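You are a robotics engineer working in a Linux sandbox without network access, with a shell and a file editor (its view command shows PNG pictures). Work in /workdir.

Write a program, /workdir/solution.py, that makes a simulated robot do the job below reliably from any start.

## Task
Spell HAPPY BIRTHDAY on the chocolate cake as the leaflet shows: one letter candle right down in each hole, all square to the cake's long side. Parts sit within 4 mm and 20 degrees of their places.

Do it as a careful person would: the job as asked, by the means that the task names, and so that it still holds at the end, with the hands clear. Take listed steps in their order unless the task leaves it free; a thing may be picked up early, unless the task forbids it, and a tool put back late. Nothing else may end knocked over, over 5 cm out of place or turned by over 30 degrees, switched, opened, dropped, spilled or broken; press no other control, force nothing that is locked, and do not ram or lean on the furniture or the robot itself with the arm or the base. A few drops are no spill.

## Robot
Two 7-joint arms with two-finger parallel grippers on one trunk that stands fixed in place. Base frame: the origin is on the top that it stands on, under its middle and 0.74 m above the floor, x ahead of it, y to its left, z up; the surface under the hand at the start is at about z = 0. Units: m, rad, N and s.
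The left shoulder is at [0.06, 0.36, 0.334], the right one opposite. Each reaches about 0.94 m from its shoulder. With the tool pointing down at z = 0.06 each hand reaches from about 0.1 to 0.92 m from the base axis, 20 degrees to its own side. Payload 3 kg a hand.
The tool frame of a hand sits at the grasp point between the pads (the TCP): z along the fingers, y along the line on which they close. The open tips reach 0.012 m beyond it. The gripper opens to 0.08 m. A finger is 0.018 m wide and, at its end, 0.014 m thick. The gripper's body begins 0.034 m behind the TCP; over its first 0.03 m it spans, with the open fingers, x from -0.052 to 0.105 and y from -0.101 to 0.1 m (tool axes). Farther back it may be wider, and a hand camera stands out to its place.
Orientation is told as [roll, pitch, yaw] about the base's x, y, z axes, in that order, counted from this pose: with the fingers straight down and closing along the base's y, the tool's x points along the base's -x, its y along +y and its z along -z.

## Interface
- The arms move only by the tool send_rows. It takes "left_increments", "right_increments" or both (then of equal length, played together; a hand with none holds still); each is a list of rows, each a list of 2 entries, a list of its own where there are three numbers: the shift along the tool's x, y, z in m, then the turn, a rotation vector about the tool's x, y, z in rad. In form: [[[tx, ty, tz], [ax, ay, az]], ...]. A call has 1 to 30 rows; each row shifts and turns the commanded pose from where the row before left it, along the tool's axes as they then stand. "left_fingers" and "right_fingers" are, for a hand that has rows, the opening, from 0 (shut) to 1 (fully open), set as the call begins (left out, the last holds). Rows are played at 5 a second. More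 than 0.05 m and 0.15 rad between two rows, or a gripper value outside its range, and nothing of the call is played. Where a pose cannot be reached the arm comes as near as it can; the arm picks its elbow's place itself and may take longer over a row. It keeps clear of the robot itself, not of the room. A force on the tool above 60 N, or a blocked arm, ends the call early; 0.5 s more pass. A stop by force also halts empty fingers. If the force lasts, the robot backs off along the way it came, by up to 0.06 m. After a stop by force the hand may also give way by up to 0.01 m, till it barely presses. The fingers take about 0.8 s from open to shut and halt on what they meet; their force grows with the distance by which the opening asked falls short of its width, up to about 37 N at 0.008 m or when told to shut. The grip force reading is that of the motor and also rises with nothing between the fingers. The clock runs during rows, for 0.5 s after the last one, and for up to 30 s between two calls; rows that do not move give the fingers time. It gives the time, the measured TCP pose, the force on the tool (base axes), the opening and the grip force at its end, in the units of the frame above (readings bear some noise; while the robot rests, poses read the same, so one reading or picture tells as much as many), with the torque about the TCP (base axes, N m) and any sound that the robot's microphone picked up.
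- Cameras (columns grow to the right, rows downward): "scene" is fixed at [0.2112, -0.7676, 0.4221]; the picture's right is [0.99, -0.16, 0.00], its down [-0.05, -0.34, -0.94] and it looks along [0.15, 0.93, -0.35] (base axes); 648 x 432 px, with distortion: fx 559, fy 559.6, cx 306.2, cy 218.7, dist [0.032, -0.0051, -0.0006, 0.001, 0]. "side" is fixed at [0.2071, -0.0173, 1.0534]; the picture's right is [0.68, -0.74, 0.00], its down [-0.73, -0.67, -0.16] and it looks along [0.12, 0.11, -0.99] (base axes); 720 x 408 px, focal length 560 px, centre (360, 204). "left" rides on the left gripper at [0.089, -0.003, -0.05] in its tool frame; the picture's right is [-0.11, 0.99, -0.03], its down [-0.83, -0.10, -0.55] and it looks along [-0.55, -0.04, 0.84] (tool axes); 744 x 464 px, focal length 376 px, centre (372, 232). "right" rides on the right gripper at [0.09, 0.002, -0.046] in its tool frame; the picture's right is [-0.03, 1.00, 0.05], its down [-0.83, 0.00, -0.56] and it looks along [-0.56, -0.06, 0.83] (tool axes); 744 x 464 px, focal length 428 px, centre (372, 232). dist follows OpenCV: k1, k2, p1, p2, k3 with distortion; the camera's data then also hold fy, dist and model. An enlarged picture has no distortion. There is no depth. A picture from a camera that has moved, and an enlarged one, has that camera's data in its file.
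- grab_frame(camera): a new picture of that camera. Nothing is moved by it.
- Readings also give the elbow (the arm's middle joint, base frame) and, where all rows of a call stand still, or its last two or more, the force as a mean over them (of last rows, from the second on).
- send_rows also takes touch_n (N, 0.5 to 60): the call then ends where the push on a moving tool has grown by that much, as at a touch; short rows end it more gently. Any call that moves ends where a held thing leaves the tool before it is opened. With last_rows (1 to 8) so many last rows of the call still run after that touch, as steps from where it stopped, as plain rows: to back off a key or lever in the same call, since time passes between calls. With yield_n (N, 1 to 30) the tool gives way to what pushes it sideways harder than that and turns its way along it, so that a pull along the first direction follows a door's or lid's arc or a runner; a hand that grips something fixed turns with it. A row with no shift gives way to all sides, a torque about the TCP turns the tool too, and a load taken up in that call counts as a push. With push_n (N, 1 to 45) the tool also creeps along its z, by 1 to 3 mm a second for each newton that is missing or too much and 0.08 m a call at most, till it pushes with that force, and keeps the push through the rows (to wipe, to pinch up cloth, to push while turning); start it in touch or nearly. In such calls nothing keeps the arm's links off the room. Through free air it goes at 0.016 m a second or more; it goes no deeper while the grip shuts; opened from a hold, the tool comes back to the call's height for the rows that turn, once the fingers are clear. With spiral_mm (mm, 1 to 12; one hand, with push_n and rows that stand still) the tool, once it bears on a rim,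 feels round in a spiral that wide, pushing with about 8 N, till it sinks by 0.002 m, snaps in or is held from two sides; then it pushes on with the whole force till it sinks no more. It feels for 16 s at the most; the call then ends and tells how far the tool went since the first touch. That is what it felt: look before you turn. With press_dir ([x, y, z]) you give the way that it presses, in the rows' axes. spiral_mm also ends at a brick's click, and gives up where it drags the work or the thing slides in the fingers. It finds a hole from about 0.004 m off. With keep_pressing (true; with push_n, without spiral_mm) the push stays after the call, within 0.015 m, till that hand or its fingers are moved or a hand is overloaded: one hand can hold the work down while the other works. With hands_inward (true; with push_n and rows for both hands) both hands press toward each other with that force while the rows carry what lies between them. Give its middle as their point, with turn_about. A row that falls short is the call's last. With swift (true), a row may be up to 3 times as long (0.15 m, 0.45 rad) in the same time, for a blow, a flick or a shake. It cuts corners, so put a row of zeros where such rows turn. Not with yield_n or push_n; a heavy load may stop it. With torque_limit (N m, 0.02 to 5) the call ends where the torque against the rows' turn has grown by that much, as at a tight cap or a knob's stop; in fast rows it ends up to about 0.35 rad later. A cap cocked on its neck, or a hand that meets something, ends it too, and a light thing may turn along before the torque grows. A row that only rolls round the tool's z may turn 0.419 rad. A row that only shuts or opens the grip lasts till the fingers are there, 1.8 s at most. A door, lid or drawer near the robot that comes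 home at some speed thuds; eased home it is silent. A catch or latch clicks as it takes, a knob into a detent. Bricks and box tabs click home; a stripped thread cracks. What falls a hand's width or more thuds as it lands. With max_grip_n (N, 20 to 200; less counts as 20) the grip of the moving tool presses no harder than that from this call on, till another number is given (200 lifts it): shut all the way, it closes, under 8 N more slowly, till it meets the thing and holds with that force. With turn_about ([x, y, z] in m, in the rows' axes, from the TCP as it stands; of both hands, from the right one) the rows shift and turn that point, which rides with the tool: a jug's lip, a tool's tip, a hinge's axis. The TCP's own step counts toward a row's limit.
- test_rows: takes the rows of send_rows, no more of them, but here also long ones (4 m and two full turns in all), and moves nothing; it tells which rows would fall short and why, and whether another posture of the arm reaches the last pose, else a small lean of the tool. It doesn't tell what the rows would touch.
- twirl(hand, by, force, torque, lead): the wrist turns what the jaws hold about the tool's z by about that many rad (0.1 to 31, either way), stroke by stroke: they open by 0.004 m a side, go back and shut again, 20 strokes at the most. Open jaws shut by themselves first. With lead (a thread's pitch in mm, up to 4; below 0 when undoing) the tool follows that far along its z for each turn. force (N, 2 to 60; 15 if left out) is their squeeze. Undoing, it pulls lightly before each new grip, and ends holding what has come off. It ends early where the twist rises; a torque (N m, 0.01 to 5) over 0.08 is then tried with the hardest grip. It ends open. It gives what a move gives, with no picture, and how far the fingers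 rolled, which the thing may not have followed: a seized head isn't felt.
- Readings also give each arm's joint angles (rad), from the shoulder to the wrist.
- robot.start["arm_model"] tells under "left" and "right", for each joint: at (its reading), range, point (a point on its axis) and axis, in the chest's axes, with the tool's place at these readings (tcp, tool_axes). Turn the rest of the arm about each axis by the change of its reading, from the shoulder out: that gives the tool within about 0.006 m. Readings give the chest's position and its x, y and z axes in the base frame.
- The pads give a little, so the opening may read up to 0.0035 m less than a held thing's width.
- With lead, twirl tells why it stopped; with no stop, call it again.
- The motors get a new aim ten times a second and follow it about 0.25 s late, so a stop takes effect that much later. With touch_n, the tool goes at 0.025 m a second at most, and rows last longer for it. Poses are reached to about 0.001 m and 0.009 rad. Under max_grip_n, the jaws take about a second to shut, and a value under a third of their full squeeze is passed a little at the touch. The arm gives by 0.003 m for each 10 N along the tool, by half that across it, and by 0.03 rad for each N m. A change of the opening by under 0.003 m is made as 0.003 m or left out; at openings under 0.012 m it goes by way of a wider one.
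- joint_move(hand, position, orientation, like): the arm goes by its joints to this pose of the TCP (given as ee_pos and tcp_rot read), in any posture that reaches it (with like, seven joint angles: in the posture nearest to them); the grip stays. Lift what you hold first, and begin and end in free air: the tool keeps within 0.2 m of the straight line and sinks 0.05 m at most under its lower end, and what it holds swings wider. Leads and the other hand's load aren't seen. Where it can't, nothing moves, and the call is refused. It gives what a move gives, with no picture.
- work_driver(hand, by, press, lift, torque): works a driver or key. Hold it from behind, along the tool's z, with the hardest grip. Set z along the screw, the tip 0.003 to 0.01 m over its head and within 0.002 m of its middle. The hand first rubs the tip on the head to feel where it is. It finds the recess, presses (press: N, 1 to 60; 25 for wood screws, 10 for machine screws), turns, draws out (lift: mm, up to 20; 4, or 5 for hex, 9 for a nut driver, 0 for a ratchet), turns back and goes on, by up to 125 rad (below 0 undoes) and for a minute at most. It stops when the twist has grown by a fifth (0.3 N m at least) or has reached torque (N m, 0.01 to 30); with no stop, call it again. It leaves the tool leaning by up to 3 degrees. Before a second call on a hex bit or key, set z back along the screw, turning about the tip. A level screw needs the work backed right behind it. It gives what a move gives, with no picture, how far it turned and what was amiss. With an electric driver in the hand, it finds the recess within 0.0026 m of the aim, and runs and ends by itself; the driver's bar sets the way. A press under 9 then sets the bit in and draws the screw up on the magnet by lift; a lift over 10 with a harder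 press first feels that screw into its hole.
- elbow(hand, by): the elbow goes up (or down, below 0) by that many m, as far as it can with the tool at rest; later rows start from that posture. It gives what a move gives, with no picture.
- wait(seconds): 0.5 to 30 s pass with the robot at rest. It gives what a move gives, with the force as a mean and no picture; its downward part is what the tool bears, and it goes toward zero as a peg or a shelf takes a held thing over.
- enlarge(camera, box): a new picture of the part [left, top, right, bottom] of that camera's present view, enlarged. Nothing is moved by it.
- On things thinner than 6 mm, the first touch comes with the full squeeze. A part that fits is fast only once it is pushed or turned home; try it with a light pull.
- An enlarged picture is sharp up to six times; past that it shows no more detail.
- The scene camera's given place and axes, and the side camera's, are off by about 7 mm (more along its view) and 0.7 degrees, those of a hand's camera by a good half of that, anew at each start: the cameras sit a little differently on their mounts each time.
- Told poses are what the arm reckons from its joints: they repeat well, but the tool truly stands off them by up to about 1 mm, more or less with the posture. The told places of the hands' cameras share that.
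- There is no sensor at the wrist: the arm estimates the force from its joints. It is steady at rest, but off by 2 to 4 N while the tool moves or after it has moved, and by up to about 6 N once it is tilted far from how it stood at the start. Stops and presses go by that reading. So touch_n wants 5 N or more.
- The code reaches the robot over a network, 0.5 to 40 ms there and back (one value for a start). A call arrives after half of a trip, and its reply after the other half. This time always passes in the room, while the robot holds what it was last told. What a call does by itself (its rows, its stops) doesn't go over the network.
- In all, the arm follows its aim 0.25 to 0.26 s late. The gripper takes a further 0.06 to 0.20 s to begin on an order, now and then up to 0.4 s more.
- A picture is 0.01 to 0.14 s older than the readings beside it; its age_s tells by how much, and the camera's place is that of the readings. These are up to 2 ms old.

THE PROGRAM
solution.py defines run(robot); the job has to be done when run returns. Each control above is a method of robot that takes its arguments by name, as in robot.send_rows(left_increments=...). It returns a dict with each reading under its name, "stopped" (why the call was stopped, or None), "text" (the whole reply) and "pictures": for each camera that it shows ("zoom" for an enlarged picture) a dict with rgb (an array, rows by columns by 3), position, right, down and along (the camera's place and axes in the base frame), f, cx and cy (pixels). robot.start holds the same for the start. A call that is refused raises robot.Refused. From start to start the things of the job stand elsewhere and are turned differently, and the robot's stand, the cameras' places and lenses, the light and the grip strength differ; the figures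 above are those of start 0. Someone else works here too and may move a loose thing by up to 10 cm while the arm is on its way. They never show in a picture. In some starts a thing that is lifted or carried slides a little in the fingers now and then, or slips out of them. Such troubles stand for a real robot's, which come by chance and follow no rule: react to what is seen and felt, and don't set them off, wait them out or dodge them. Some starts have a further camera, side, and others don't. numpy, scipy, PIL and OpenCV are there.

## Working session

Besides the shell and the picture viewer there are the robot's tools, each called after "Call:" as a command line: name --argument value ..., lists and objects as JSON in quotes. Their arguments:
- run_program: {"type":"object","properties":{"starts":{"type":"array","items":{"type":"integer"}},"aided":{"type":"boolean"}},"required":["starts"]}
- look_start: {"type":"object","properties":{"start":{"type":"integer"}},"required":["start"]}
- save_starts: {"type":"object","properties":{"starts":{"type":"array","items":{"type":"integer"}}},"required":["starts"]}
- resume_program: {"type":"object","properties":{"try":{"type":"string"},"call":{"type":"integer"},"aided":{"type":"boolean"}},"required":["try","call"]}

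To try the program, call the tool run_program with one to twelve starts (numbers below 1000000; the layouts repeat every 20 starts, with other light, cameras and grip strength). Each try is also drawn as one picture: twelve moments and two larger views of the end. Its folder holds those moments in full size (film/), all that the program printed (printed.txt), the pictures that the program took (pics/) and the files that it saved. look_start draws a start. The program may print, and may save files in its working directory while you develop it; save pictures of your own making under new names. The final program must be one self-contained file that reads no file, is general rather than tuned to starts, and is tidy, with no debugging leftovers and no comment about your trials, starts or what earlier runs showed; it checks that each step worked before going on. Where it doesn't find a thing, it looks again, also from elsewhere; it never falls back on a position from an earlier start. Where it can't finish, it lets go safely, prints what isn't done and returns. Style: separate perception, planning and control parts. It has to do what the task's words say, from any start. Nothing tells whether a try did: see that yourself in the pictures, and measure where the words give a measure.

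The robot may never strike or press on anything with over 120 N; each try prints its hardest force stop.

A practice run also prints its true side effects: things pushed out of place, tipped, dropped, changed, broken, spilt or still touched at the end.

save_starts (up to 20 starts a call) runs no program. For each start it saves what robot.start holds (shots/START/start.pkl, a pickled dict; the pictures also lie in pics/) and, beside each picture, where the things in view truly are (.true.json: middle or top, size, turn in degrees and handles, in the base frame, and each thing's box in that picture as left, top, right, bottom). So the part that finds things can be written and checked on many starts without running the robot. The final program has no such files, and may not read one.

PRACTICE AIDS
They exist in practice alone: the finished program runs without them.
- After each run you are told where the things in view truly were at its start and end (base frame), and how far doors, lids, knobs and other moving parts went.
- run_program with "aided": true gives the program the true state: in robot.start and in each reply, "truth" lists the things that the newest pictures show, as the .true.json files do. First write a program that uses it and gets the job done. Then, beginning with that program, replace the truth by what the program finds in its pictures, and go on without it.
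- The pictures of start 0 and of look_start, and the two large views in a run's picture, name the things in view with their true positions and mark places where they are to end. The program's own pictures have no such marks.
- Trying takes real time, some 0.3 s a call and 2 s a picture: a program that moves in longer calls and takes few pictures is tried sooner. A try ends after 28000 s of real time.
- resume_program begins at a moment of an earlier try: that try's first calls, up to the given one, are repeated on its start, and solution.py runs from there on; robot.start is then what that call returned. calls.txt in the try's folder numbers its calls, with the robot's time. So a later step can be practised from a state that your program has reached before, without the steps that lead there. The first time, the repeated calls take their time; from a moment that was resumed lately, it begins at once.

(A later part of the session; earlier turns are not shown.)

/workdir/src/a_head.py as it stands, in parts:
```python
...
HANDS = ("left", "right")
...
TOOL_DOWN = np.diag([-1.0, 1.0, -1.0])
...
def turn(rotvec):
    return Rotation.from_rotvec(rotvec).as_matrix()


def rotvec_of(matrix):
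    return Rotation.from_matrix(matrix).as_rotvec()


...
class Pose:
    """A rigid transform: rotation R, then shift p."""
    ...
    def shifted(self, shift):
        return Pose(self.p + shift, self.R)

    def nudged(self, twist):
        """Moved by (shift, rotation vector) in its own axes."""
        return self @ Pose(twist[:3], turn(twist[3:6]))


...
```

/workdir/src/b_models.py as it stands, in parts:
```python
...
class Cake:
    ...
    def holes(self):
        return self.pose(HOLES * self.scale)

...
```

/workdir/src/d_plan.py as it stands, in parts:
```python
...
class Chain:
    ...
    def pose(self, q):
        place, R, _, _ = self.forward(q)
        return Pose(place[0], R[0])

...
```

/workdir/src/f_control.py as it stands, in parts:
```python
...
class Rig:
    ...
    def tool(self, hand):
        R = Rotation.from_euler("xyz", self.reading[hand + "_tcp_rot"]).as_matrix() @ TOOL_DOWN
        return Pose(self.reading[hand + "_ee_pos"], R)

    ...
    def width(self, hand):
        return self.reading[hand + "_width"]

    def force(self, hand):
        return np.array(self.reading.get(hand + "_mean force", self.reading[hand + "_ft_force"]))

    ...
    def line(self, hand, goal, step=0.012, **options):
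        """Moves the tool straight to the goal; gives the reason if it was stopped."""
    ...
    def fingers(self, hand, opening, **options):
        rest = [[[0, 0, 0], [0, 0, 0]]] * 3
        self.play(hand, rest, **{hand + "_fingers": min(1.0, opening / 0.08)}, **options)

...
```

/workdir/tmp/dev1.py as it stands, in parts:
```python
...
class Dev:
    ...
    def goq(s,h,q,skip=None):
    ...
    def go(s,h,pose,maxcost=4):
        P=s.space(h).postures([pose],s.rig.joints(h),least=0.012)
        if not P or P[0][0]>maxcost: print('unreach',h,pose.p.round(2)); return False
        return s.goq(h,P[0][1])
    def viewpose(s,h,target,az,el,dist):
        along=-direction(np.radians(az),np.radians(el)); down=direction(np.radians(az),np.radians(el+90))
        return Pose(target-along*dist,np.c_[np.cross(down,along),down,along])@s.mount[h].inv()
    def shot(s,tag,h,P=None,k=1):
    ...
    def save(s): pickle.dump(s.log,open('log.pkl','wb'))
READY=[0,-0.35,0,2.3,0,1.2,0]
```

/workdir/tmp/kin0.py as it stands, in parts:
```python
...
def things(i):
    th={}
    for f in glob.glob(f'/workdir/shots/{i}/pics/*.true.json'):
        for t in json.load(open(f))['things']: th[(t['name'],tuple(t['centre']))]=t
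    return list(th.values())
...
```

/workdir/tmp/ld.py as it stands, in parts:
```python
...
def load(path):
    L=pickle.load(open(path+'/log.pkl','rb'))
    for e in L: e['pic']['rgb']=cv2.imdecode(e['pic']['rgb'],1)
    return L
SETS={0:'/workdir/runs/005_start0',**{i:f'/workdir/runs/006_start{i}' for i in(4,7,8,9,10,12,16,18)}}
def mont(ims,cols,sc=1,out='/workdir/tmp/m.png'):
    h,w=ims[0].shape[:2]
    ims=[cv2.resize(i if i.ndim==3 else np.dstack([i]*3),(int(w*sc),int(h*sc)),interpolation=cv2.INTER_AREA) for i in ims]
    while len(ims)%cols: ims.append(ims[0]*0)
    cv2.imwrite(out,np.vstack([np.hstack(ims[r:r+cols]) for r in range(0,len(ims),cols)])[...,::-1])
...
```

```bash
cd /workdir; cat src/d_plan.py src/f_control.py
```

```text
# ======================================================================================
# Planning: postures and paths
# ======================================================================================

def hand_spheres(opening, mount):
    """Spheres (x, y, z, radius) in the tool frame that cover the fingers, the gripper and its camera."""
    balls = []
    for side in (-1, 1):
        balls += [(0, side * (opening / 2 + 0.007), 0.003, 0.009), (0, side * (opening / 2 + 0.014), -0.018, 0.013)]
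        balls += [(x, side * 0.091, -0.045, 0.012) for x in (-0.01, 0.01)]
        balls += [(side * 0.04, 0, -0.14, 0.046)]
    balls += [(0, y, -0.058, 0.025) for y in np.linspace(-0.078, 0.078, 7)]
    balls += [(0, y, -0.088, 0.031) for y in np.linspace(-0.074, 0.074, 5)]
    balls += [(-0.04, 0, -0.066, 0.024), (0.06, 0, -0.085, 0.02), (*mount([0, 0, -0.016]), 0.026)]
    return np.array(balls)


class Chain:
    """Kinematics and bulk of one arm, for many postures at once."""

    def __init__(self, model, chest):
        self.at = np.array(model["at"])
        self.low, self.high = np.array(model["range"]).T
        self.points = chest(model["point"])
        self.axes = unit(np.array(model["axis"]) @ chest.R.T)
        self.tool = chest @ Pose(model["tcp"], Rotation.from_matrix(np.transpose(model["tool_axes"])).as_matrix())
        self.skew = np.array([np.cross(np.eye(3), axis) for axis in self.axes])
        self.shoulder = self.points[0]
        self.column = np.array([(*self.shoulder[:2], z, r) for z, r in
                                ((0.02, 0.078), (0.07, 0.07), (0.12, 0.062), (0.16, 0.06), (0.2, 0.064), (0.25, 0.072))])

    def forward(self, q):
        """Tool places, tool axes, joint points and joint axes."""
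        delta = np.atleast_2d(q) - self.at
        R, shift = np.tile(np.eye(3), (len(delta), 1, 1)), np.zeros((len(delta), 3))
        points, axes = [], []
        for point, axis, skew, angle in zip(self.points, self.axes, self.skew, delta.T[..., None, None]):
            points.append(R @ point + shift)
            axes.append(R @ axis)
            R = R @ (np.eye(3) + np.sin(angle) * skew + (1 - np.cos(angle)) * (skew @ skew))
            shift = points[-1] - R @ point
        return R @ self.tool.p + shift, R @ self.tool.R, np.stack(points, 1), np.stack(axes, 1)

    def pose(self, q):
        place, R, _, _ = self.forward(q)
        return Pose(place[0], R[0])

    def inverse(self, goal, seeds, rounds=50, margin=0.03):
        """The posture that each seed leads to, and whether it reaches the goal."""
        low, high = self.low + margin, self.high - margin
        q = np.clip(np.atleast_2d(seeds), low, high)
        for _ in range(rounds):
            place, R, points, axes = self.forward(q)
            error = np.c_[goal.p - place, 0.3 * rotvec_of(goal.R @ R.transpose(0, 2, 1))]
            if np.abs(error).max() < 2e-5:
                break
            J = np.concatenate([np.cross(axes, place[:, None] - points), 0.3 * axes], 2)
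            for _ in range(2):
                step = (J @ np.linalg.solve(J.transpose(0, 2, 1) @ J + 1e-4 * np.eye(6), error[..., None]))[..., 0]
                J = J * ~(((q <= low) & (step < 0)) | ((q >= high) & (step > 0)))[..., None]
            step *= np.minimum(1, 0.4 / np.abs(step).max(1, keepdims=True).clip(1e-9))
            q = np.clip(q + step, low, high)
        return q, np.linalg.norm(error, axis=1) < 3e-4

    def solutions(self, goal, samples=150):
        """All postures that reach the goal, sampled over the last joint's range."""
        place, R, points, axes = (part[0] for part in self.forward(np.zeros(7)))
        shoulder, elbow, wrist, flange = points[[0, 3, 4, 6]]
        sign = np.sign(axes[0, 2])
        q7 = np.tile(np.linspace(self.low[6], self.high[6], samples), 2)
        whole, unrolled = goal @ Pose(place, R).inv(), turn(-q7[:, None] * axes[6])
        link6 = whole.R @ unrolled
        reach = shoulder - whole(flange + unrolled @ (wrist - flange))
        upper, fore = np.linalg.norm(shoulder - elbow), np.linalg.norm(wrist - elbow)
        bend = (upper ** 2 + fore ** 2 - np.sum(reach ** 2, 1)) / (2 * upper * fore)
        q4 = 2 * np.pi - angle_between(shoulder - elbow, wrist - elbow) - np.arccos(bend.clip(-1, 1))
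        a = np.einsum("nij,ni->nj", link6, reach)
        b = elbow - wrist + turn(-q4[:, None] * Y) @ (shoulder - elbow)
        pitch = b[:, 2] / np.hypot(a[:, 0], a[:, 2])
        q6 = np.repeat([1, -1], samples) * np.arccos(pitch.clip(-1, 1)) - np.arctan2(a[:, 0], a[:, 2])
        c = np.einsum("nij,nj->ni", turn(q6[:, None] * Y), a)
        q5 = np.arctan2(b[:, 1], b[:, 0]) - np.arctan2(c[:, 1], c[:, 0])
        link3 = link6 @ turn(-q6[:, None] * Y) @ turn(-q5[:, None] * Z) @ turn(-q4[:, None] * Y)
        q1, q2 = np.arctan2(link3[:, 1, 2], link3[:, 0, 2]), np.arccos(link3[:, 2, 2].clip(-1, 1))
        q3 = np.arctan2(link3[:, 2, 1], -link3[:, 2, 0])
        q = np.c_[sign * q1, q2, sign * q3, q4, sign * q5, q6, q7][(np.abs(bend) < 1) & (np.abs(pitch) < 1)]
        q = np.vstack([q, q * [1, -1, 1, 1, 1, 1, 1] + [np.pi, 0, np.pi, 0, 0, 0, 0]])
        q = (q - self.low) % (2 * np.pi) + self.low
        return q[self.slack(q).min(axis=1, initial=np.inf) > 0.03]

    def slack(self, q):
        return np.minimum(q - self.low, self.high - q)

    def spheres(self, q, tool_balls):
        """Spheres of the upper arm, the forearm with the wrist, and the hand: each (postures, n, 4)."""
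        place, R, points, axes = self.forward(q)
        shoulder, upper, elbow, wrist = (points[:, j] for j in (0, 2, 3, 4))
        fore = wrist + axes[:, 4] * np.sum((elbow - wrist) * axes[:, 4], 1, keepdims=True)
        knuckle = place + R[:, :, 2] * np.sum((wrist - place) * R[:, :, 2], 1, keepdims=True)

        def pack(balls):
            return np.stack([np.c_[centre, np.full(len(centre), radius)] for centre, radius in balls], 1)

        upper_arm = [(shoulder + k * 0.065 * axes[:, 1], 0.065) for k in (-1, 0, 1)]
        upper_arm += [(shoulder + t * (upper - shoulder), 0.064) for t in (0.25, 0.5, 0.75)]
        upper_arm += [(elbow + k * 0.05 * axes[:, 3], 0.065) for k in (-1, 1)]
        forearm = [(fore + t * (wrist - fore), 0.06) for t in (0.25, 0.42, 0.6, 0.8, 1)]
        forearm += [(fore + t * (wrist - fore) + k * 0.075 * axes[:, 5], 0.048) for t in (0.75, 1) for k in (-1, 1)]
        forearm += [(knuckle + t * R[:, :, 2], 0.05) for t in (-0.04, 0, 0.05)]
        centres = place[:, None] + tool_balls[:, :3] @ R.transpose(0, 2, 1)
        radii = np.broadcast_to(tool_balls[:, 3:], (*centres.shape[:2], 1))
        return pack(upper_arm), pack(forearm), np.concatenate([centres, radii], 2)


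def sphere_gap(a, b):
    """The least gap between two sets of spheres, for each posture."""
    a, b = a[..., :, None, :], b[..., None, :, :]
    return (np.linalg.norm(a[..., :3] - b[..., :3], axis=-1) - a[..., 3] - b[..., 3]).min(axis=(-1, -2))


class Space:
    """Where one arm is free to go, among the room's boxes and with the other arm at rest."""

    LINK_MARGIN = 0.012
    ARM_MARGIN = 0.025

    def __init__(self, chain, tool_balls, boxes, other_arm):
        self.chain, self.tool_balls, self.boxes, self.other_arm = chain, tool_balls, boxes, other_arm
        self.random = np.random.default_rng(0)

    def hand_clearance(self, pose):
        balls = np.c_[pose(self.tool_balls[:, :3]), self.tool_balls[:, 3]]
        gaps = [(box.distance(balls[:, :3]) - balls[:, 3]).min() for box in self.boxes]
        return min(*gaps, sphere_gap(balls, self.chain.column), sphere_gap(balls, self.other_arm))

    def clearance(self, q):
        upper_arm, forearm, hand = self.chain.spheres(q, self.tool_balls)
        links = np.concatenate([upper_arm[:, 3:], forearm], 1) + [0, 0, 0, self.LINK_MARGIN]
        balls = np.concatenate([links, hand], 1)
        gaps = [(box.distance(balls[..., :3]) - balls[..., 3]).min(1) for box in self.boxes]
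        outer = np.concatenate([forearm[:, 4:5], forearm[:, -3:], hand], 1)
        gaps += [sphere_gap(outer, self.chain.column), sphere_gap(outer, upper_arm[:, :6]),
                 sphere_gap(hand, forearm[:, :3]), sphere_gap(balls, self.other_arm) - self.ARM_MARGIN]
        return np.min(gaps, axis=0)

    def strain(self, q, gap):
        """How awkward each posture is: near joint limits, near obstacles, or with a low elbow."""
        limits = (np.maximum(0, 1 - self.chain.slack(q) / [0.4, 0.4, 0.4, 0.2, 0.4, 0.4, 0.4]) ** 2).sum(1)
        elbow_height = self.chain.forward(q)[2][:, 3, 2]
        return (4 * limits + 50 * np.maximum(0, 0.025 - gap) + 4 * np.maximum(0, 0.56 - elbow_height)
                + 6 * np.maximum(0, 1.1 - q[:, 3]))

    def postures(self, poses, near, least=0.002):
        """Postures at the first pose from which the arm can follow all poses: (cost, posture), best first."""
        q = first = self.chain.solutions(poses[0])
        cost = np.zeros(len(q))
        for pose in poses:
            if not len(q):
                return []
            moved, reached = self.chain.inverse(pose, q, rounds=12)
            gap = self.clearance(moved)
            good = reached & (np.abs(moved - q).max(1) < 0.6) & (gap > least)
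            first, q, cost = first[good], moved[good], np.maximum(cost, self.strain(moved, gap))[good]
        cost += 0.12 * np.linalg.norm(first - near, axis=1) + 0.1 * (np.abs(first[:, 2]) + np.abs(first[:, 4]))
        return [(cost[i], first[i]) for i in np.argsort(cost)]

    def is_free(self, a, b, least):
        """Whether the straight way in joint space is clear; near its ends it may be as tight as they are."""
        steps = int(np.abs(b - a).max() / 0.04) + 3
        gap = self.clearance(np.linspace(a, b, steps))
        ramp = np.arange(steps) * 0.001 - 0.003
        return bool((gap >= np.minimum(least, np.minimum(gap[0] + ramp, gap[-1] + ramp[::-1]))).all())

    def path(self, start, goal, least=0.012):
        """Postures that lead from start to goal, or None."""
        if self.is_free(start, goal, least):
            return [start, goal]
        nodes = [start, goal]
        for t, rise in product((0, 0.25, 0.5, 0.75, 1), (0.05, 0.1, 0.2)):
            q = start + t * (goal - start)
            nodes.append(self.chain.inverse(self.chain.pose(q).shifted(rise * Z), q)[0][0])
        for spread in (0.0, 0.3, 0.7):
            extra = start + self.random.uniform(0, 1, (60, 1)) * (goal - start) + self.random.normal(0, spread, (60, 7))
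            nodes = np.vstack([nodes, np.clip(extra, self.chain.low + 0.1, self.chain.high - 0.1)[:60 if spread else 0]])
            nodes = nodes[(self.clearance(nodes) > least) | (np.arange(len(nodes)) < 2)]
            route = self.shortest_route(nodes, least)
            if route:
                return route
        return None

    def shortest_route(self, nodes, least):
        """Searches from node 0 to node 1, checking only the legs that a shortest route uses."""
        length = np.linalg.norm((nodes[:, None] - nodes) * [1, 1, 1, 1, 0.5, 0.7, 0.3], axis=2) + 0.1
        checked = set()
        for _ in range(120):
            _, before = dijkstra(length, indices=0, return_predecessors=True)
            if before[1] < 0:
                return None
            route = [1]
            while route[0]:
                route.insert(0, before[route[0]])
            for a, b in zip(route, route[1:]):
                if (a, b) not in checked and not self.is_free(nodes[a], nodes[b], least):
                    length[a, b] = length[b, a] = 0
                    break
                checked.add((a, b))
            else:
                return list(nodes[route])
        return None


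# ======================================================================================
# Control
# ======================================================================================

class Rig:
    """The two arms: their readings and their moves."""

    def __init__(self, robot):
        self.robot, self.reading = robot, robot.start
        chest = Pose(self.reading["chest position"])
        self.chain = {hand: Chain(robot.start["arm_model"][hand], chest) for hand in HANDS}

    def tool(self, hand):
        R = Rotation.from_euler("xyz", self.reading[hand + "_tcp_rot"]).as_matrix() @ TOOL_DOWN
        return Pose(self.reading[hand + "_ee_pos"], R)

    def joints(self, hand):
        return np.array(self.reading[hand + "_joint angles"])

    def width(self, hand):
        return self.reading[hand + "_width"]

    def force(self, hand):
        return np.array(self.reading.get(hand + "_mean force", self.reading[hand + "_ft_force"]))

    def play(self, hand, rows, **options):
        """Plays rows; gives the reason if they were stopped."""
        for first in range(0, len(rows), 30):
            try:
                self.reading = self.robot.send_rows(**{hand + "_increments": rows[first:first + 30]}, **options)
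            except self.robot.Refused as refusal:
                raise Setback(f"the {hand} arm refused a move: {refusal}")
            if self.reading["stopped"]:
                break
        return self.reading["stopped"]

    def line(self, hand, goal, step=0.012, **options):
        """Moves the tool straight to the goal; gives the reason if it was stopped."""
        start = self.tool(hand)
        shift, rotation = goal.p - start.p, rotvec_of(start.R.T @ goal.R)
        count = max(1, int(np.ceil(max(np.linalg.norm(shift) / step, np.linalg.norm(rotation) / 0.1))))
        rows = [[((start.R @ turn(rotation * k / count)).T @ shift / count).tolist(), (rotation / count).tolist()]
                for k in range(count)]
        return self.play(hand, rows, **options)

    def fingers(self, hand, opening, **options):
        rest = [[[0, 0, 0], [0, 0, 0]]] * 3
        self.play(hand, rest, **{hand + "_fingers": min(1.0, opening / 0.08)}, **options)

    def hop(self, hand, q):
        """Moves by the joints to this posture; gives the reason if it was stopped."""
        pose = self.chain[hand].pose(q)
        angles = Rotation.from_matrix(pose.R @ TOOL_DOWN).as_euler("xyz")
        try:
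            self.reading = self.robot.joint_move(hand=hand, position=pose.p.tolist(), orientation=angles.tolist(),
                                                 like=q.tolist())
        except self.robot.Refused as refusal:
            raise Setback(f"the {hand} arm refused a move: {refusal}")
        return self.reading["stopped"]

    def follow(self, hand, path):
        """Goes along a path of postures in hops short enough to keep to it."""
        for a, b in zip(path, path[1:]):
            hops = int(np.abs((b - a) * [1, 1, 1, 1, 0.6, 0.8, 0.4]).max() / 0.7) + 1
            for q in np.linspace(a, b, hops + 1)[1:]:
                stop = self.hop(hand, q)
                if stop:
                    raise Setback(f"the {hand} arm stopped on its way: {stop}")
```

```bash
cd /workdir; cat tmp/ld.py tmp/dev1.py tmp/job1.py tmp/job2.py; cat tmp/cal2.py
```

```text
import pickle,glob,cv2,numpy as np,sys,time
sys.path.insert(0,'/workdir/tmp')
from kin0 import things,start
np.set_printoptions(suppress=True,linewidth=170,precision=4)
def load(path):
    L=pickle.load(open(path+'/log.pkl','rb'))
    for e in L: e['pic']['rgb']=cv2.imdecode(e['pic']['rgb'],1)
    return L
SETS={0:'/workdir/runs/005_start0',**{i:f'/workdir/runs/006_start{i}' for i in(4,7,8,9,10,12,16,18)}}
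def mont(ims,cols,sc=1,out='/workdir/tmp/m.png'):
    h,w=ims[0].shape[:2]
    ims=[cv2.resize(i if i.ndim==3 else np.dstack([i]*3),(int(w*sc),int(h*sc)),interpolation=cv2.INTER_AREA) for i in ims]
    while len(ims)%cols: ims.append(ims[0]*0)
    cv2.imwrite(out,np.vstack([np.hstack(ims[r:r+cols]) for r in range(0,len(ims),cols)])[...,::-1])
def src(*fs):
    for f in fs: exec(compile(open(glob.glob(f'/workdir/src/{f}*.py')[0]).read(),f,'exec'),globals())
def toolof(e,h=None):
    r=e['reading'];h=h or e['hand']
    return Pose(r[h+'_ee_pos'],Rotation.from_euler('xyz',r[h+'_tcp_rot']).as_matrix()@TOOL_DOWN)
def picof(e,fix=None):
    p=e['pic']; c=told_camera(p)
    return Picture(p['rgb'],c@fix if fix else c,p['f'],np.array([p['cx'],p['cy']])-0.5,e['hand'],toolof(e))
def overlay(pic,cand,pose=None,covers=(),size=200,reach=0.03,spike=False,at=None):
    pose=pose or cand.pose; c=replace(cand,pose=pose)
    v=CandleView(pic,c,list(COLOURS.items()) if 'PAL' not in globals() else PAL,list(covers),0.003)
    u=pic.project(c.middle if at is None else at); k=size/(2*reach/pic.pixel_size(c.middle))
    M=np.array([[-k,0,size/2+k*u[0]],[0,-k,size/2+k*u[1]]]); im=cv2.warpAffine(pic.rgb,M,(size,size))
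    for sp in [False]+[True]*spike:
        P,N,o,w=v.edges(pose,0.0015,sp)
        for q,oo,ww in zip(pic.project(P)@M[:,:2].T+M[:,2],o,w):
            cv2.circle(im,tuple(np.rint(q).astype(int).tolist()),0 if size<300 else 1,(0,255,0) if ww>0.5 and abs(oo)<max(0.0005,v.grain) else (255,255,255) if ww>0.5 else (0,0,255),-1)
    return im
import pickle, time
class Dev:
    def __init__(s,robot):
        s.robot=robot; s.rig=Rig(robot); s.log=[]; s.T={}; s.absorb(robot.start)
        s.mount={}
        for h in HANDS:
            p=robot.start['pictures'][h]
            s.mount[h]=s.rig.tool(h).inv()@Pose(p['position'],Rotation.from_matrix(np.c_[p['right'],p['down'],p['along']]).as_matrix())
    def absorb(s,r):
        new={}
        for t in r.get('truth',[]): new.setdefault(t['name'],[]).append(t)
        for n,ts in new.items():
            old=s.T.setdefault(n,[])
            if len(ts)>=len(old): s.T[n]=ts
            else:
                for t in ts: old[int(np.argmin([np.linalg.norm(np.subtract(t['centre'],o['centre'])) for o in old]))]=t
    def boxes(s,skip=None):
        B=[]
        for t in sum(s.T.values(),[]):
            if t is skip: continue
            if 'leaflet' in t['name']:
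                F=Pose([*t['centre'][:2],t['foot_top_z'][0]],turn(Z*np.radians(t['yaw']+90)))
                B.append(Box(F@Pose([0,0,0.133],turn(Y*np.arctan2(0.193,0.265))),np.array([0.003,0.21,0.164])))
                B.append(Box.between(Pose(),[-1,-2,-1],[2,2,t['foot_top_z'][0]]))
            elif t['centre'][2]<0.105: B.append(Box(Pose(t['centre'],turn(Z*np.radians(t['yaw']))),np.array(t['size'])/2))
        B.append(Box.between(Pose(),[-0.3,-0.04,0],[0.1,0.04,1.2]))
        B.append(Box.between(Pose(),[-1,0.66,0],[2,1,2])); B.append(Box.between(Pose(),[0.78,-1,0],[1,1,2]))
        return B
    def space(s,h,skip=None,opening=None):
        o=OTHER[h]; r=s.rig
        oa=np.vstack([r.chain[o].column]+[x[0] for x in r.chain[o].spheres(r.joints(o),hand_spheres(r.width(o),s.mount[o]))])
        return Space(r.chain[h],hand_spheres(opening or r.width(h),s.mount[h]),s.boxes(skip),oa)
    def goq(s,h,q,skip=None):
        path=s.space(h,skip).path(s.rig.joints(h),np.array(q,float))
        if path is None: print('nopath'); return False
        t=s.rig.reading['t']
        try: s.rig.follow(h,path)
        except Setback as e: print('SETBACK',e,np.round(path,2),s.rig.joints(h)); return False
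        g=s.rig.chain[h].pose(q); m=s.rig.tool(h)
        if 0: print('  go',h,len(path),'dt %.1f'%(s.rig.reading['t']-t),'dq',np.abs(s.rig.joints(h)-q).max().round(3),np.round((m.p-g.p)*1000,1),np.round(rotvec_of(g.R.T@m.R),3))
        return True
    def go(s,h,pose,maxcost=4):
        P=s.space(h).postures([pose],s.rig.joints(h),least=0.012)
        if not P or P[0][0]>maxcost: print('unreach',h,pose.p.round(2)); return False
        return s.goq(h,P[0][1])
    def viewpose(s,h,target,az,el,dist):
        along=-direction(np.radians(az),np.radians(el)); down=direction(np.radians(az),np.radians(el+90))
        return Pose(target-along*dist,np.c_[np.cross(down,along),down,along])@s.mount[h].inv()
    def shot(s,tag,h,P=None,k=1):
        if k==1: r=s.robot.grab_frame(camera=h); p=r['pictures'][h]
        else:
            p=s.robot.start['pictures'][h]; d=(s.rig.tool(h)@s.mount[h]).local(P)
            u,v=p['cx']+p['f']*d[0]/d[2],p['cy']+p['f']*d[1]/d[2]; w,hh=744/k,464/k
            u=np.clip(u,w/2,744-w/2); v=np.clip(v,hh/2,464-hh/2)
            r=s.robot.enlarge(camera=h,box=[u-w/2,v-hh/2,u+w/2,v+hh/2]); p=r['pictures']['zoom']
        s.absorb(r); p=dict(p); p['rgb']=cv2.imencode('.png',p['rgb'])[1]
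        s.log.append(dict(tag=tag,hand=h,pic=p,reading={k:v for k,v in s.rig.reading.items() if k not in('pictures','text')},truth=r.get('truth')))
    def save(s): pickle.dump(s.log,open('log.pkl','wb'))
READY=[0,-0.35,0,2.3,0,1.2,0]
def run(robot):
    d=Dev(robot); rig=d.rig
    for h in HANDS:
        t=rig.tool(h); rig.line(h,Pose([t.p[0]-0.03,t.p[1],max(t.p[2],0.33)],t.R),step=0.03)
    for h in HANDS: d.goq(h,READY)
    for h in HANDS:
        S=SIDE[h]
        if d.go(h,d.viewpose(h,np.array([0.35,S*0.22,0.03]),180,80,0.46)): d.shot('survey',h)
        for y in (0.16,0.06):
            if d.go(h,d.viewpose(h,np.array([0.52,S*0.03,0.08]),180-S*np.degrees(y/0.3),50,0.46)): d.shot('leaflet',h)
        c=d.T['chocolate sheet cake'][0]; C=np.array([*c['centre'][:2],c['foot_top_z'][1]])
        for az,el,dist in [(180,75,0.26),(135,55,0.24),(90,57,0.22),(90,80,0.26),(30,65,0.24),(-135,60,0.24),(-90,60,0.22),(-45,65,0.24)]:
            if d.go(h,d.viewpose(h,C,S*az,el,dist),3): d.shot('cake',h)
        c=d.T['large candle stand' if h=='left' else 'small candle stand'][0]; C=np.array([*c['centre'][:2],0.045])
        for az,el,dist in [(-90,60,0.27),(0,60,0.27),(-135,65,0.27)]:
            if d.go(h,d.viewpose(h,C,S*az,el,dist),3): d.shot('stand',h)
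        d.goq(h,READY)
    d.save()
def run(robot):
    d=Dev(robot); rig=d.rig
    for h in HANDS:
        t=rig.tool(h); rig.line(h,Pose([t.p[0]-0.03,t.p[1],max(t.p[2],0.33)],t.R),step=0.03)
    for h in HANDS: d.goq(h,READY)
    for h in HANDS:
        S=SIDE[h]
        C=np.array([0.36,0.35,0.045]) if h=='left' else np.array([0.34,-0.23,0.045])
        cs=[t for t in sum(d.T.values(),[]) if 'letter' in t['name'] and t['centre'][1]*S>0]
        for az,el,dist in [(22,32,0.25),(-65,50,0.25)]:
            if d.go(h,d.viewpose(h,C,S*az,el,dist),5):
                for t in cs: d.shot((t['name'][7],t['centre'],t['yaw']),h,np.array(t['centre'])+[0,0,0.01],4)
        d.goq(h,READY)
    d.save()
exec(open('/workdir/tmp/ld.py').read()); src('a_','c1','c2','d_')
RING_OUTER,RING_INNER=5.2*MM,2.6*MM
def holes(pitch,gap): return np.array([[(k-2)*pitch,gap/2,0] for k in range(5)]+[[(k-3.5)*pitch,-gap/2,0] for k in range(8)])
out={}
for i in SETS:
    L=load(SETS[i]); t=[t for t in things(i) if 'cake' in t['name']][0]; s=t['size'][0]/0.3
    st=start(i); ch={h:Chain(st['arm_model'][h],Pose(st['chest position'])) for h in HANDS}
    C=Pose([*t['centre'][:2],t['foot_top_z'][1]-0.006],turn(Z*np.radians(t['yaw'])))
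    obs=[]
    for e in L:
        p=picof(e); px=find_rings(p,C.p,0.13,s,0.85)
        if len(px)<4: continue
        P=p.on_level(px,C.p[2])
        d=np.linalg.norm(P[:,None]-C(holes(.030*s,.064*s)),axis=2); ok=d.min(1)<0.014
        x,R,pts,ax=[a[0] for a in ch[e['hand']].forward(e['reading'][e['hand']+'_joint angles'])]
        J=np.c_[np.cross(ax,p.camera.p-pts)@p.camera.R,ax@p.camera.R]
        obs.append((p,px[ok],d.argmin(1)[ok],HANDS.index(e['hand']),J))
    for mode in(0,):
        def one(x,o):
            p,px,k,h,J=o; a=x[8+13*h:21+13*h]
            return (replace(p,camera=p.camera.nudged(a[:6]+mode*a[6:]@J)).project(C.nudged(x[:6]*[1,1,1,0,0,1])(holes(x[6],x[7]))[k])-px)*p.pixel_size(C.p)/MM
        res=lambda x: np.concatenate([one(x,o).ravel()/0.1 for o in obs]+[x[14:21]/0.002,x[27:]/0.002])
        x=least_squares(res,np.r_[np.zeros(6),.03*s,.064*s,np.zeros(26)]).x
        per=[one(x,o) for o in obs]
        print(i,mode,'cake',(x[:3]*1000).round(1),np.degrees(x[5]).round(2),(x[6:8]/s*1000).round(2),'off',np.round([np.linalg.norm(q.mean(0)) for q in per],2).max(),'in',np.round(np.mean([q.std(0).mean() for q in per]),3),'fix',(x[8:11]*1000).round(1),(x[21:24]*1000).round(1), (x[14:21]*1000).round(1) if mode else '')
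    out[i]=(x,(C.nudged(x[:6]*[1,1,1,0,0,1]).p,C.nudged(x[:6]*[1,1,1,0,0,1]).R),s)
pickle.dump(out,open('/workdir/tmp/cal2.pkl','wb'))
```

View /workdir/start0/pics/000_scene.png

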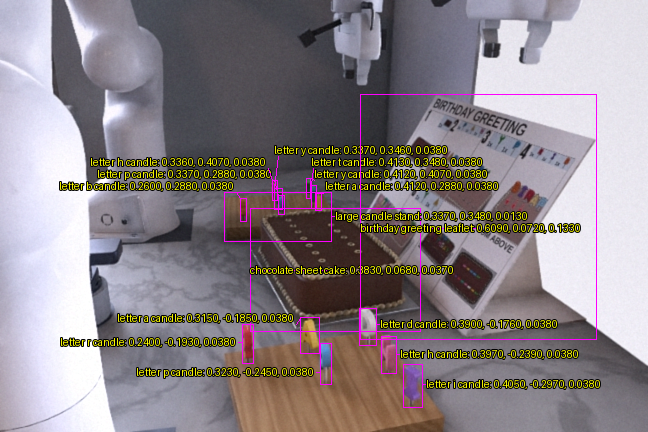

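```bash
cd /workdir; cat tmp/kin0.py | head -30; cat tmp/t1.py; cat tmp/feas3.py; python -c "
exec(open('/workdir/tmp/ld.py').read())
for t in things(0): print(t)
L=load(SETS[4]); mont([e['pic']['rgb'] for e in L if e['tag'] in('survey','leaflet')]+[e['pic']['rgb'] for e in L if e['tag'] in('cake','stand')][::3][:6],3,0.7)
"
```

```text
import numpy as np, pickle, json, glob
from scipy.spatial.transform import Rotation as Rot
R0=np.diag([-1.,1.,-1.])
def things(i):
    th={}
    for f in glob.glob(f'/workdir/shots/{i}/pics/*.true.json'):
        for t in json.load(open(f))['things']: th[(t['name'],tuple(t['centre']))]=t
    return list(th.values())
def start(i): return pickle.load(open(f'/workdir/shots/{i}/start.pkl','rb'))
class Kin:
    def __init__(s,m,chest):
        s.at=np.array(m['at']); s.lo,s.hi=np.array(m['range']).T
        s.pt=np.array(m['point'])+chest; s.ax=np.array(m['axis']); s.ax/=np.linalg.norm(s.ax,axis=1)[:,None]
        s.tcp=np.array(m['tcp'])+chest; s.Rt=Rot.from_matrix(np.array(m['tool_axes']).T).as_matrix()
        s.K=np.array([np.cross(np.eye(3),a) for a in s.ax])
    def fk(s,q):
        q=np.atleast_2d(q); d=q-s.at; n=len(q)
        R=np.tile(np.eye(3),(n,1,1)); t=np.zeros((n,3)); P=[];A=[]
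        for j in range(7):
            p=R@s.pt[j]+t; P.append(p); A.append(R@s.ax[j])
            R=R@(np.eye(3)+np.sin(d[:,j,None,None])*s.K[j]+(1-np.cos(d[:,j,None,None]))*(s.K[j]@s.K[j]))
            t=p-R@s.pt[j]
        return R@s.tcp+t,R@s.Rt,np.stack(P,1),np.stack(A,1)
    def ik(s,p,R,q,it=60,m=0.03):
        q=np.array(q,float)
        for _ in range(it):
            x,Rx,P,A=s.fk(q)
            e=np.c_[p-x,0.3*Rot.from_matrix(R@Rx.transpose(0,2,1)).as_rotvec()]
            J=np.concatenate([np.cross(A,x[:,None]-P),0.3*A],2).transpose(0,2,1)
            for k in range(2):
exec(open('/workdir/tmp/ld.py').read()); src('a_','b_','c1','c3')
cal=pickle.load(open('/workdir/tmp/cal2.pkl','rb')); ims=[]
for i in (4,7,16,18):
    x=cal[i][0]; FIX={'left':Pose().nudged(x[8:14]),'right':Pose().nudged(x[21:27])}; s=x[6]/0.03
    cake=Cake(Pose(*cal[i][1]),s); L=load(SETS[i]); out=[]
    for t in things(i):
        if 'letter' not in t['name']: continue
        h='left' if t['centre'][1]>0.05 else 'right'; k=t['name'][7].upper()
        pics=[picof(e,FIX[h]) for e in L if e['hand']==h and e['tag']=='stand']
        for p in pics: p.cast=colour_cast(p.rgb,[(0,0)])
        c=Candle(Shape(k,s),Pose([t['centre'][0]+0.003,t['centre'][1]-0.002,cake.table_height+(STAND_HEIGHT-STAND_DEPTH)*s]),np.array(COLOURS[k]))
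        t0=time.time(); F=locate_standing(c,pics,list(COLOURS.items()),[]); f=F[0]
        yaw=np.degrees(np.arctan2(f.pose.R[1,0],f.pose.R[0,0])); dy=(yaw-t['yaw']+90)%(180 if k in SYMMETRIC else 360)-90
        out.append(f"{k} {((f.pose(Z*c.shape.length/2)-t['centre'])*1000).round(1)} y{dy:.0f} t{np.degrees(angle_between(f.pose.R[:,2],Z)):.1f} {f.support:.2f}/{F[1].support:.2f}")
        if k in 'BDA': ims+=[overlay(p,c,f.pose) for p in pics]
    print(i,round(time.time()-t0,2),' | '.join(out))
mont(ims,9)
import sys,time; sys.path.insert(0,'/workdir/tmp')
from kin0 import things,start
for f in('a_head','d_plan'): exec(open(f'/workdir/src/{f}.py').read())
mount=Pose([0.089,0,-0.05],np.array([[0,1,0],[-.83,0,-.55],[-.55,0,.83]]).T)
def boxes(T,skip=None):
    B=[]
    for t in T:
        if t is skip: continue
        if 'leaflet' in t['name']:
            F=Pose([*t['centre'][:2],t['foot_top_z'][0]],turn(Z*np.radians(t['yaw']+90)))
            B.append(Box(F@Pose([0,0,0.133],turn(Y*np.arctan2(0.193,0.265))),np.array([0.003,0.21,0.164])))
            B.append(Box.between(Pose(),[-1,-2,-1],[2,2,t['foot_top_z'][0]]))
        else: B.append(Box(Pose(t['centre'],turn(Z*np.radians(t['yaw']))),np.array(t['size'])/2))
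    B.append(Box.between(Pose(),[-0.3,-0.04,0],[0.1,0.04,1.2]))
    return B

for i in range(20):
    T=things(i); s=start(i); chest=Pose(s['chest position'])
    ch={h:Chain(s['arm_model'][h],chest) for h in HANDS}
    for t in T:
        if 'letter' not in t['name']: continue
        own='left' if t['centre'][1]>0.05 else 'right'
        r=np.linalg.norm(np.array(t['centre'][:2])-ch[own].shoulder[:2])
        res={}
        for h in HANDS:
          oa=np.vstack([ch[OTHER[h]].column]+[x[0] for x in ch[OTHER[h]].spheres([0,-0.7,0,2.0,0,1.5,0],hand_spheres(0.03,mount))])
          sp=Space(ch[h],hand_spheres(0.03,mount),boxes(T,t),oa)
          for k in(0,180):
            for tilt in (0,12,24):
              g=Pose(np.array(t['centre'])+[0,0,0.023],turn(Z*np.radians(t['yaw']+k))@TOOL_DOWN@turn(Y*np.radians(tilt)))
              if sp.hand_clearance(g)<0.002: continue
              P=sp.postures([g.shifted(Z*0.045),g.shifted(Z*0.02),g],ch[h].at)
              if P: res[(h==own,k,tilt)]=round(float(P[0][0]),1)
        if min([v for k,v in res.items() if k[0] and k[2]==0],default=9)>2:
            f=lambda o:min([(v,k[1:]) for k,v in res.items() if k[0]==o],default=None)
            print(i,t['name'][7],round(r,3),'own',f(True),'other',f(False))
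{'name': 'chocolate sheet cake', 'centre': [0.383, 0.068, 0.037], 'size': [0.3, 0.192, 0.074], 'yaw': -81.0, 'tilt': 0, 'foot_top_z': [0.0, 0.074], 'box': [0, 0, 309, 165]}
{'name': 'letter h candle', 'centre': [0.397, -0.239, 0.038], 'size': [0.025, 0.009, 0.063], 'yaw': -90.0, 'tilt': 3, 'foot_top_z': [0.005, 0.07]}
{'name': 'letter a candle', 'centre': [0.412, 0.288, 0.038], 'size': [0.026, 0.009, 0.063], 'yaw': -88.0, 'tilt': 3, 'foot_top_z': [0.005, 0.07], 'box': [349, 10, 387, 31]}
{'name': 'letter p candle', 'centre': [0.323, -0.245, 0.038], 'size': [0.025, 0.009, 0.063], 'yaw': -94.0, 'tilt': 3, 'foot_top_z': [0.005, 0.07]}
{'name': 'letter p candle', 'centre': [0.337, 0.288, 0.038], 'size': [0.025, 0.009, 0.063], 'yaw': -89.0, 'tilt': 3, 'foot_top_z': [0.005, 0.07]}
{'name': 'letter y candle', 'centre': [0.412, 0.407, 0.038], 'size': [0.025, 0.009, 0.063], 'yaw': -102.0, 'tilt': 3, 'foot_top_z': [0.005, 0.07], 'box': [524, 0, 565, 9]}
{'name': 'letter b candle', 'centre': [0.26, 0.288, 0.038], 'size': [0.025, 0.009, 0.063], 'yaw': -85.0, 'tilt': 3, 'foot_top_z': [0.005, 0.07]}
{'name': 'letter i candle', 'centre': [0.405, -0.297, 0.038], 'size': [0.017, 0.009, 0.063], 'yaw': -70.0, 'tilt': 2, 'foot_top_z': [0.006, 0.07]}
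{'name': 'letter r candle', 'centre': [0.24, -0.193, 0.038], 'size': [0.025, 0.009, 0.063], 'yaw': -87.0, 'tilt': 3, 'foot_top_z': [0.005, 0.07]}
{'name': 'letter t candle', 'centre': [0.413, 0.348, 0.038], 'size': [0.025, 0.009, 0.063], 'yaw': -95.0, 'tilt': 3, 'foot_top_z': [0.005, 0.07], 'box': [441, 4, 480, 21]}
{'name': 'letter h candle', 'centre': [0.336, 0.407, 0.038], 'size': [0.025, 0.009, 0.063], 'yaw': -92.0, 'tilt': 3, 'foot_top_z': [0.005, 0.07]}
{'name': 'letter d candle', 'centre': [0.39, -0.176, 0.038], 'size': [0.025, 0.009, 0.063], 'yaw': -73.0, 'tilt': 3, 'foot_top_z': [0.005, 0.07]}
{'name': 'letter a candle', 'centre': [0.315, -0.185, 0.038], 'size': [0.026, 0.009, 0.063], 'yaw': -64.0, 'tilt': 3, 'foot_top_z': [0.005, 0.07]}
{'name': 'letter y candle', 'centre': [0.337, 0.346, 0.038], 'size': [0.025, 0.009, 0.063], 'yaw': -81.0, 'tilt': 3, 'foot_top_z': [0.005, 0.07]}
{'name': 'large candle stand', 'centre': [0.337, 0.348, 0.013], 'size': [0.192, 0.223, 0.026], 'yaw': -90.0, 'tilt': 0, 'foot_top_z': [0.0, 0.026], 'box': [316, 0, 574, 74]}
{'name': 'birthday greeting leaflet', 'centre': [0.609, 0.072, 0.133], 'size': [0.42, 0.193, 0.265], 'yaw': -84.0, 'tilt': 0, 'foot_top_z': [0.0, 0.265], 'box': [0, 118, 408, 464]}
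```

View /workdir/tmp/m.png

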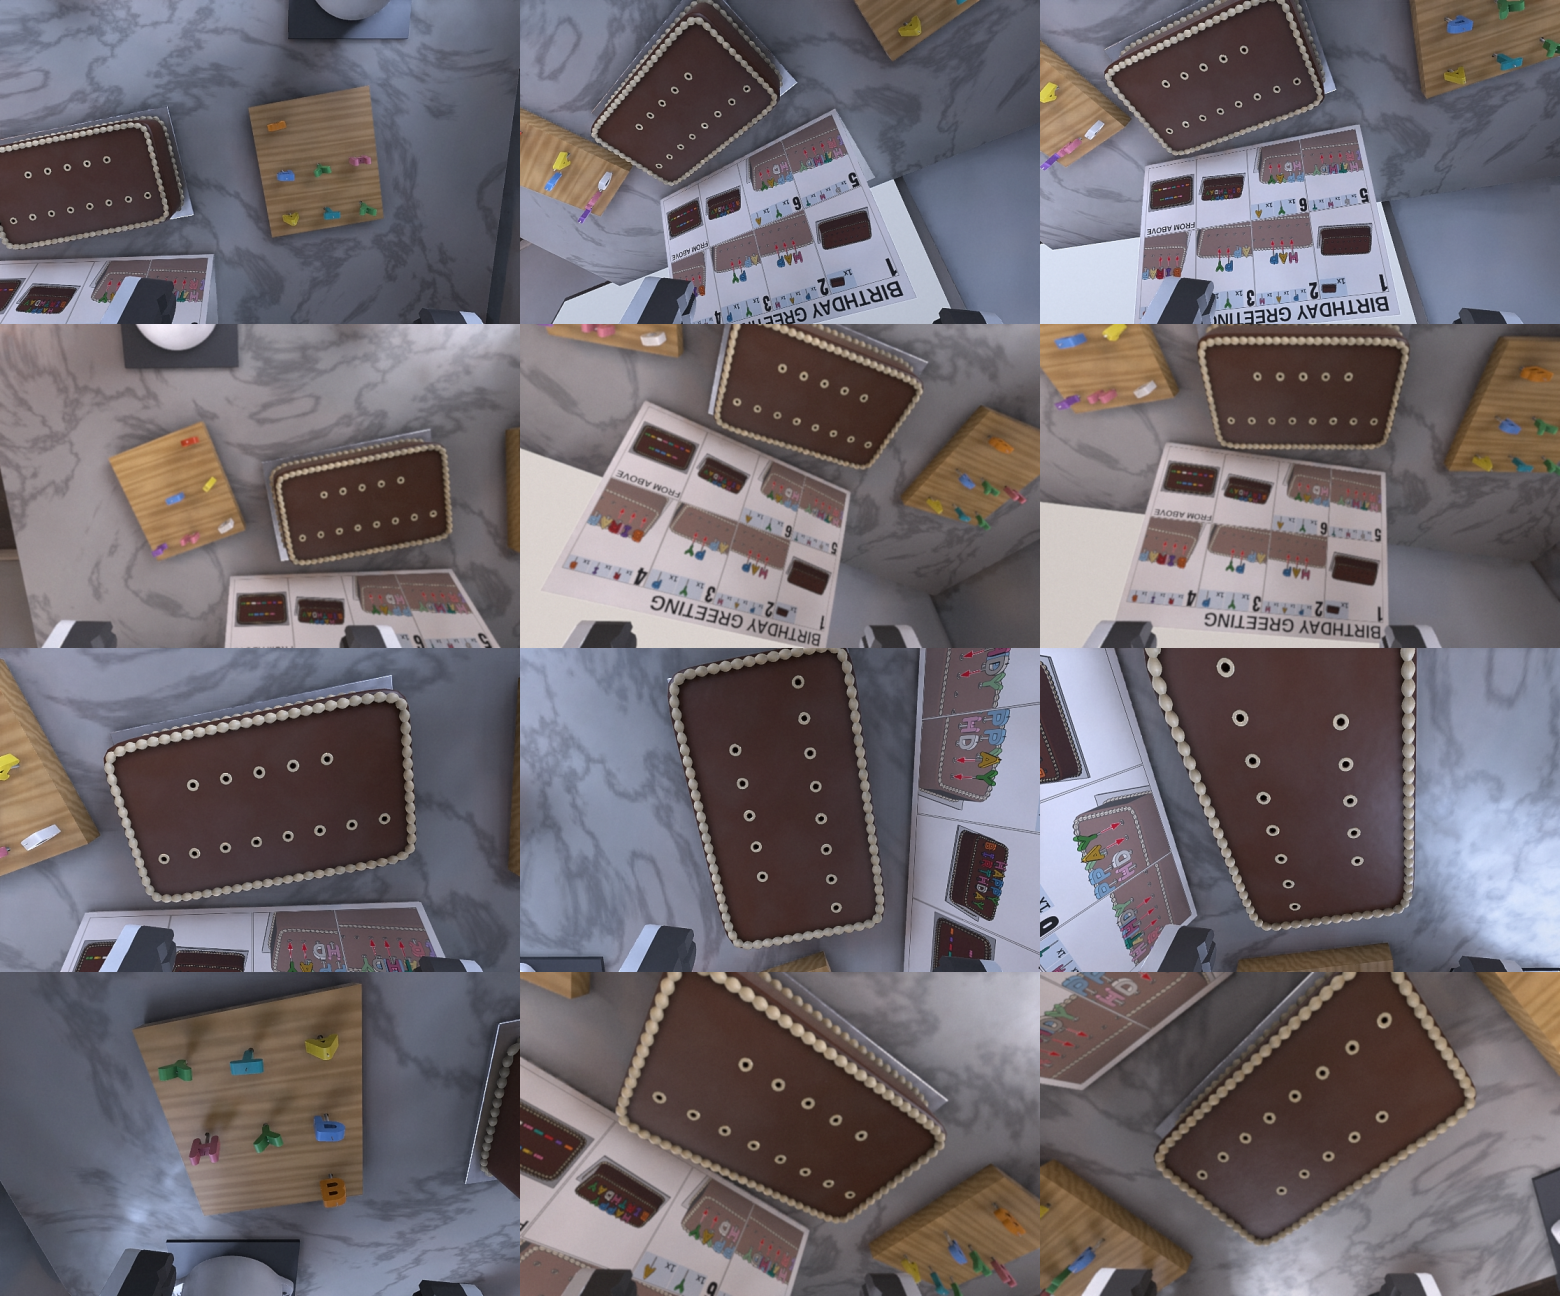

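```bash
cd /workdir; python - <<'E'
import pickle,numpy as np
c=pickle.load(open('tmp/cal2.pkl','rb'))[0]
x=c[0]
open('tmp/job3.py','w').write(f"""
FIX={{'left':Pose().nudged(np.array({x[8:14].tolist()})),'right':Pose().nudged(np.array({x[21:27].tolist()}))}}
CAKE=Cake(Pose({c[1][0].tolist()},{c[1][1].tolist()}),{x[6]/0.03})
def settle(rig,h,goal,n=3,**o):
    for i in range(n):
        s=rig.line(h,goal,**o); t=rig.tool(h)
        print(' settle',np.round((t.p-goal.p)*1000,2),np.round(rotvec_of(goal.R.T@t.R),4),s,np.round(rig.force(h),1))
def run(robot):
    d=Dev(robot); rig=d.rig
    for h in HANDS:
        t=rig.tool(h); rig.line(h,Pose([t.p[0]-0.03,t.p[1],max(t.p[2],0.33)],t.R),step=0.03)
    for h in HANDS: d.goq(h,READY)
    h='right'
    t=[t for t in d.T['letter h candle'] if t['centre'][1]<0][0]
    g=Pose([*t['centre'][:2],0.058],turn(Z*np.radians(t['yaw']))@TOOL_DOWN)
    rig.fingers(h,0.03)
    d.go(h,g.shifted(Z*0.05)); settle(rig,h,g)
    d.shot('pre',h)
    rig.fingers(h,0,max_grip_n=20); print(rig.width(h),rig.force(h))
    rig.line(h,g.shifted(Z*0.12)); print(rig.width(h),rig.force(h))
    hole=CAKE.holes[0]; R=CAKE.pose.R@TOOL_DOWN
    tip=hole+CAKE.pose.R@[0,-0.02,0.008]
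    hov=Pose(tip+Z*0.0515,R)
    d.go('left',d.viewpose('left',tip,145,42,0.26))
    d.shot('ring','left',hole,3)
    d.go(h,hov.shifted(Z*0.05)); settle(rig,h,hov)
    d.shot('own',h); d.shot('own',h,tip+Z*0.015,2); d.shot('watch','left'); d.shot('watch','left',tip+Z*0.02,3); d.shot('watch','left',tip+Z*0.02,5)
    print(robot.grab_frame(camera='scene')['truth'])
    d.save()
""")
E
cat src/a_head.py src/b_models.py src/d_plan.py src/f_control.py tmp/dev1.py tmp/job3.py > solution.py
```

```text
(no output)
```

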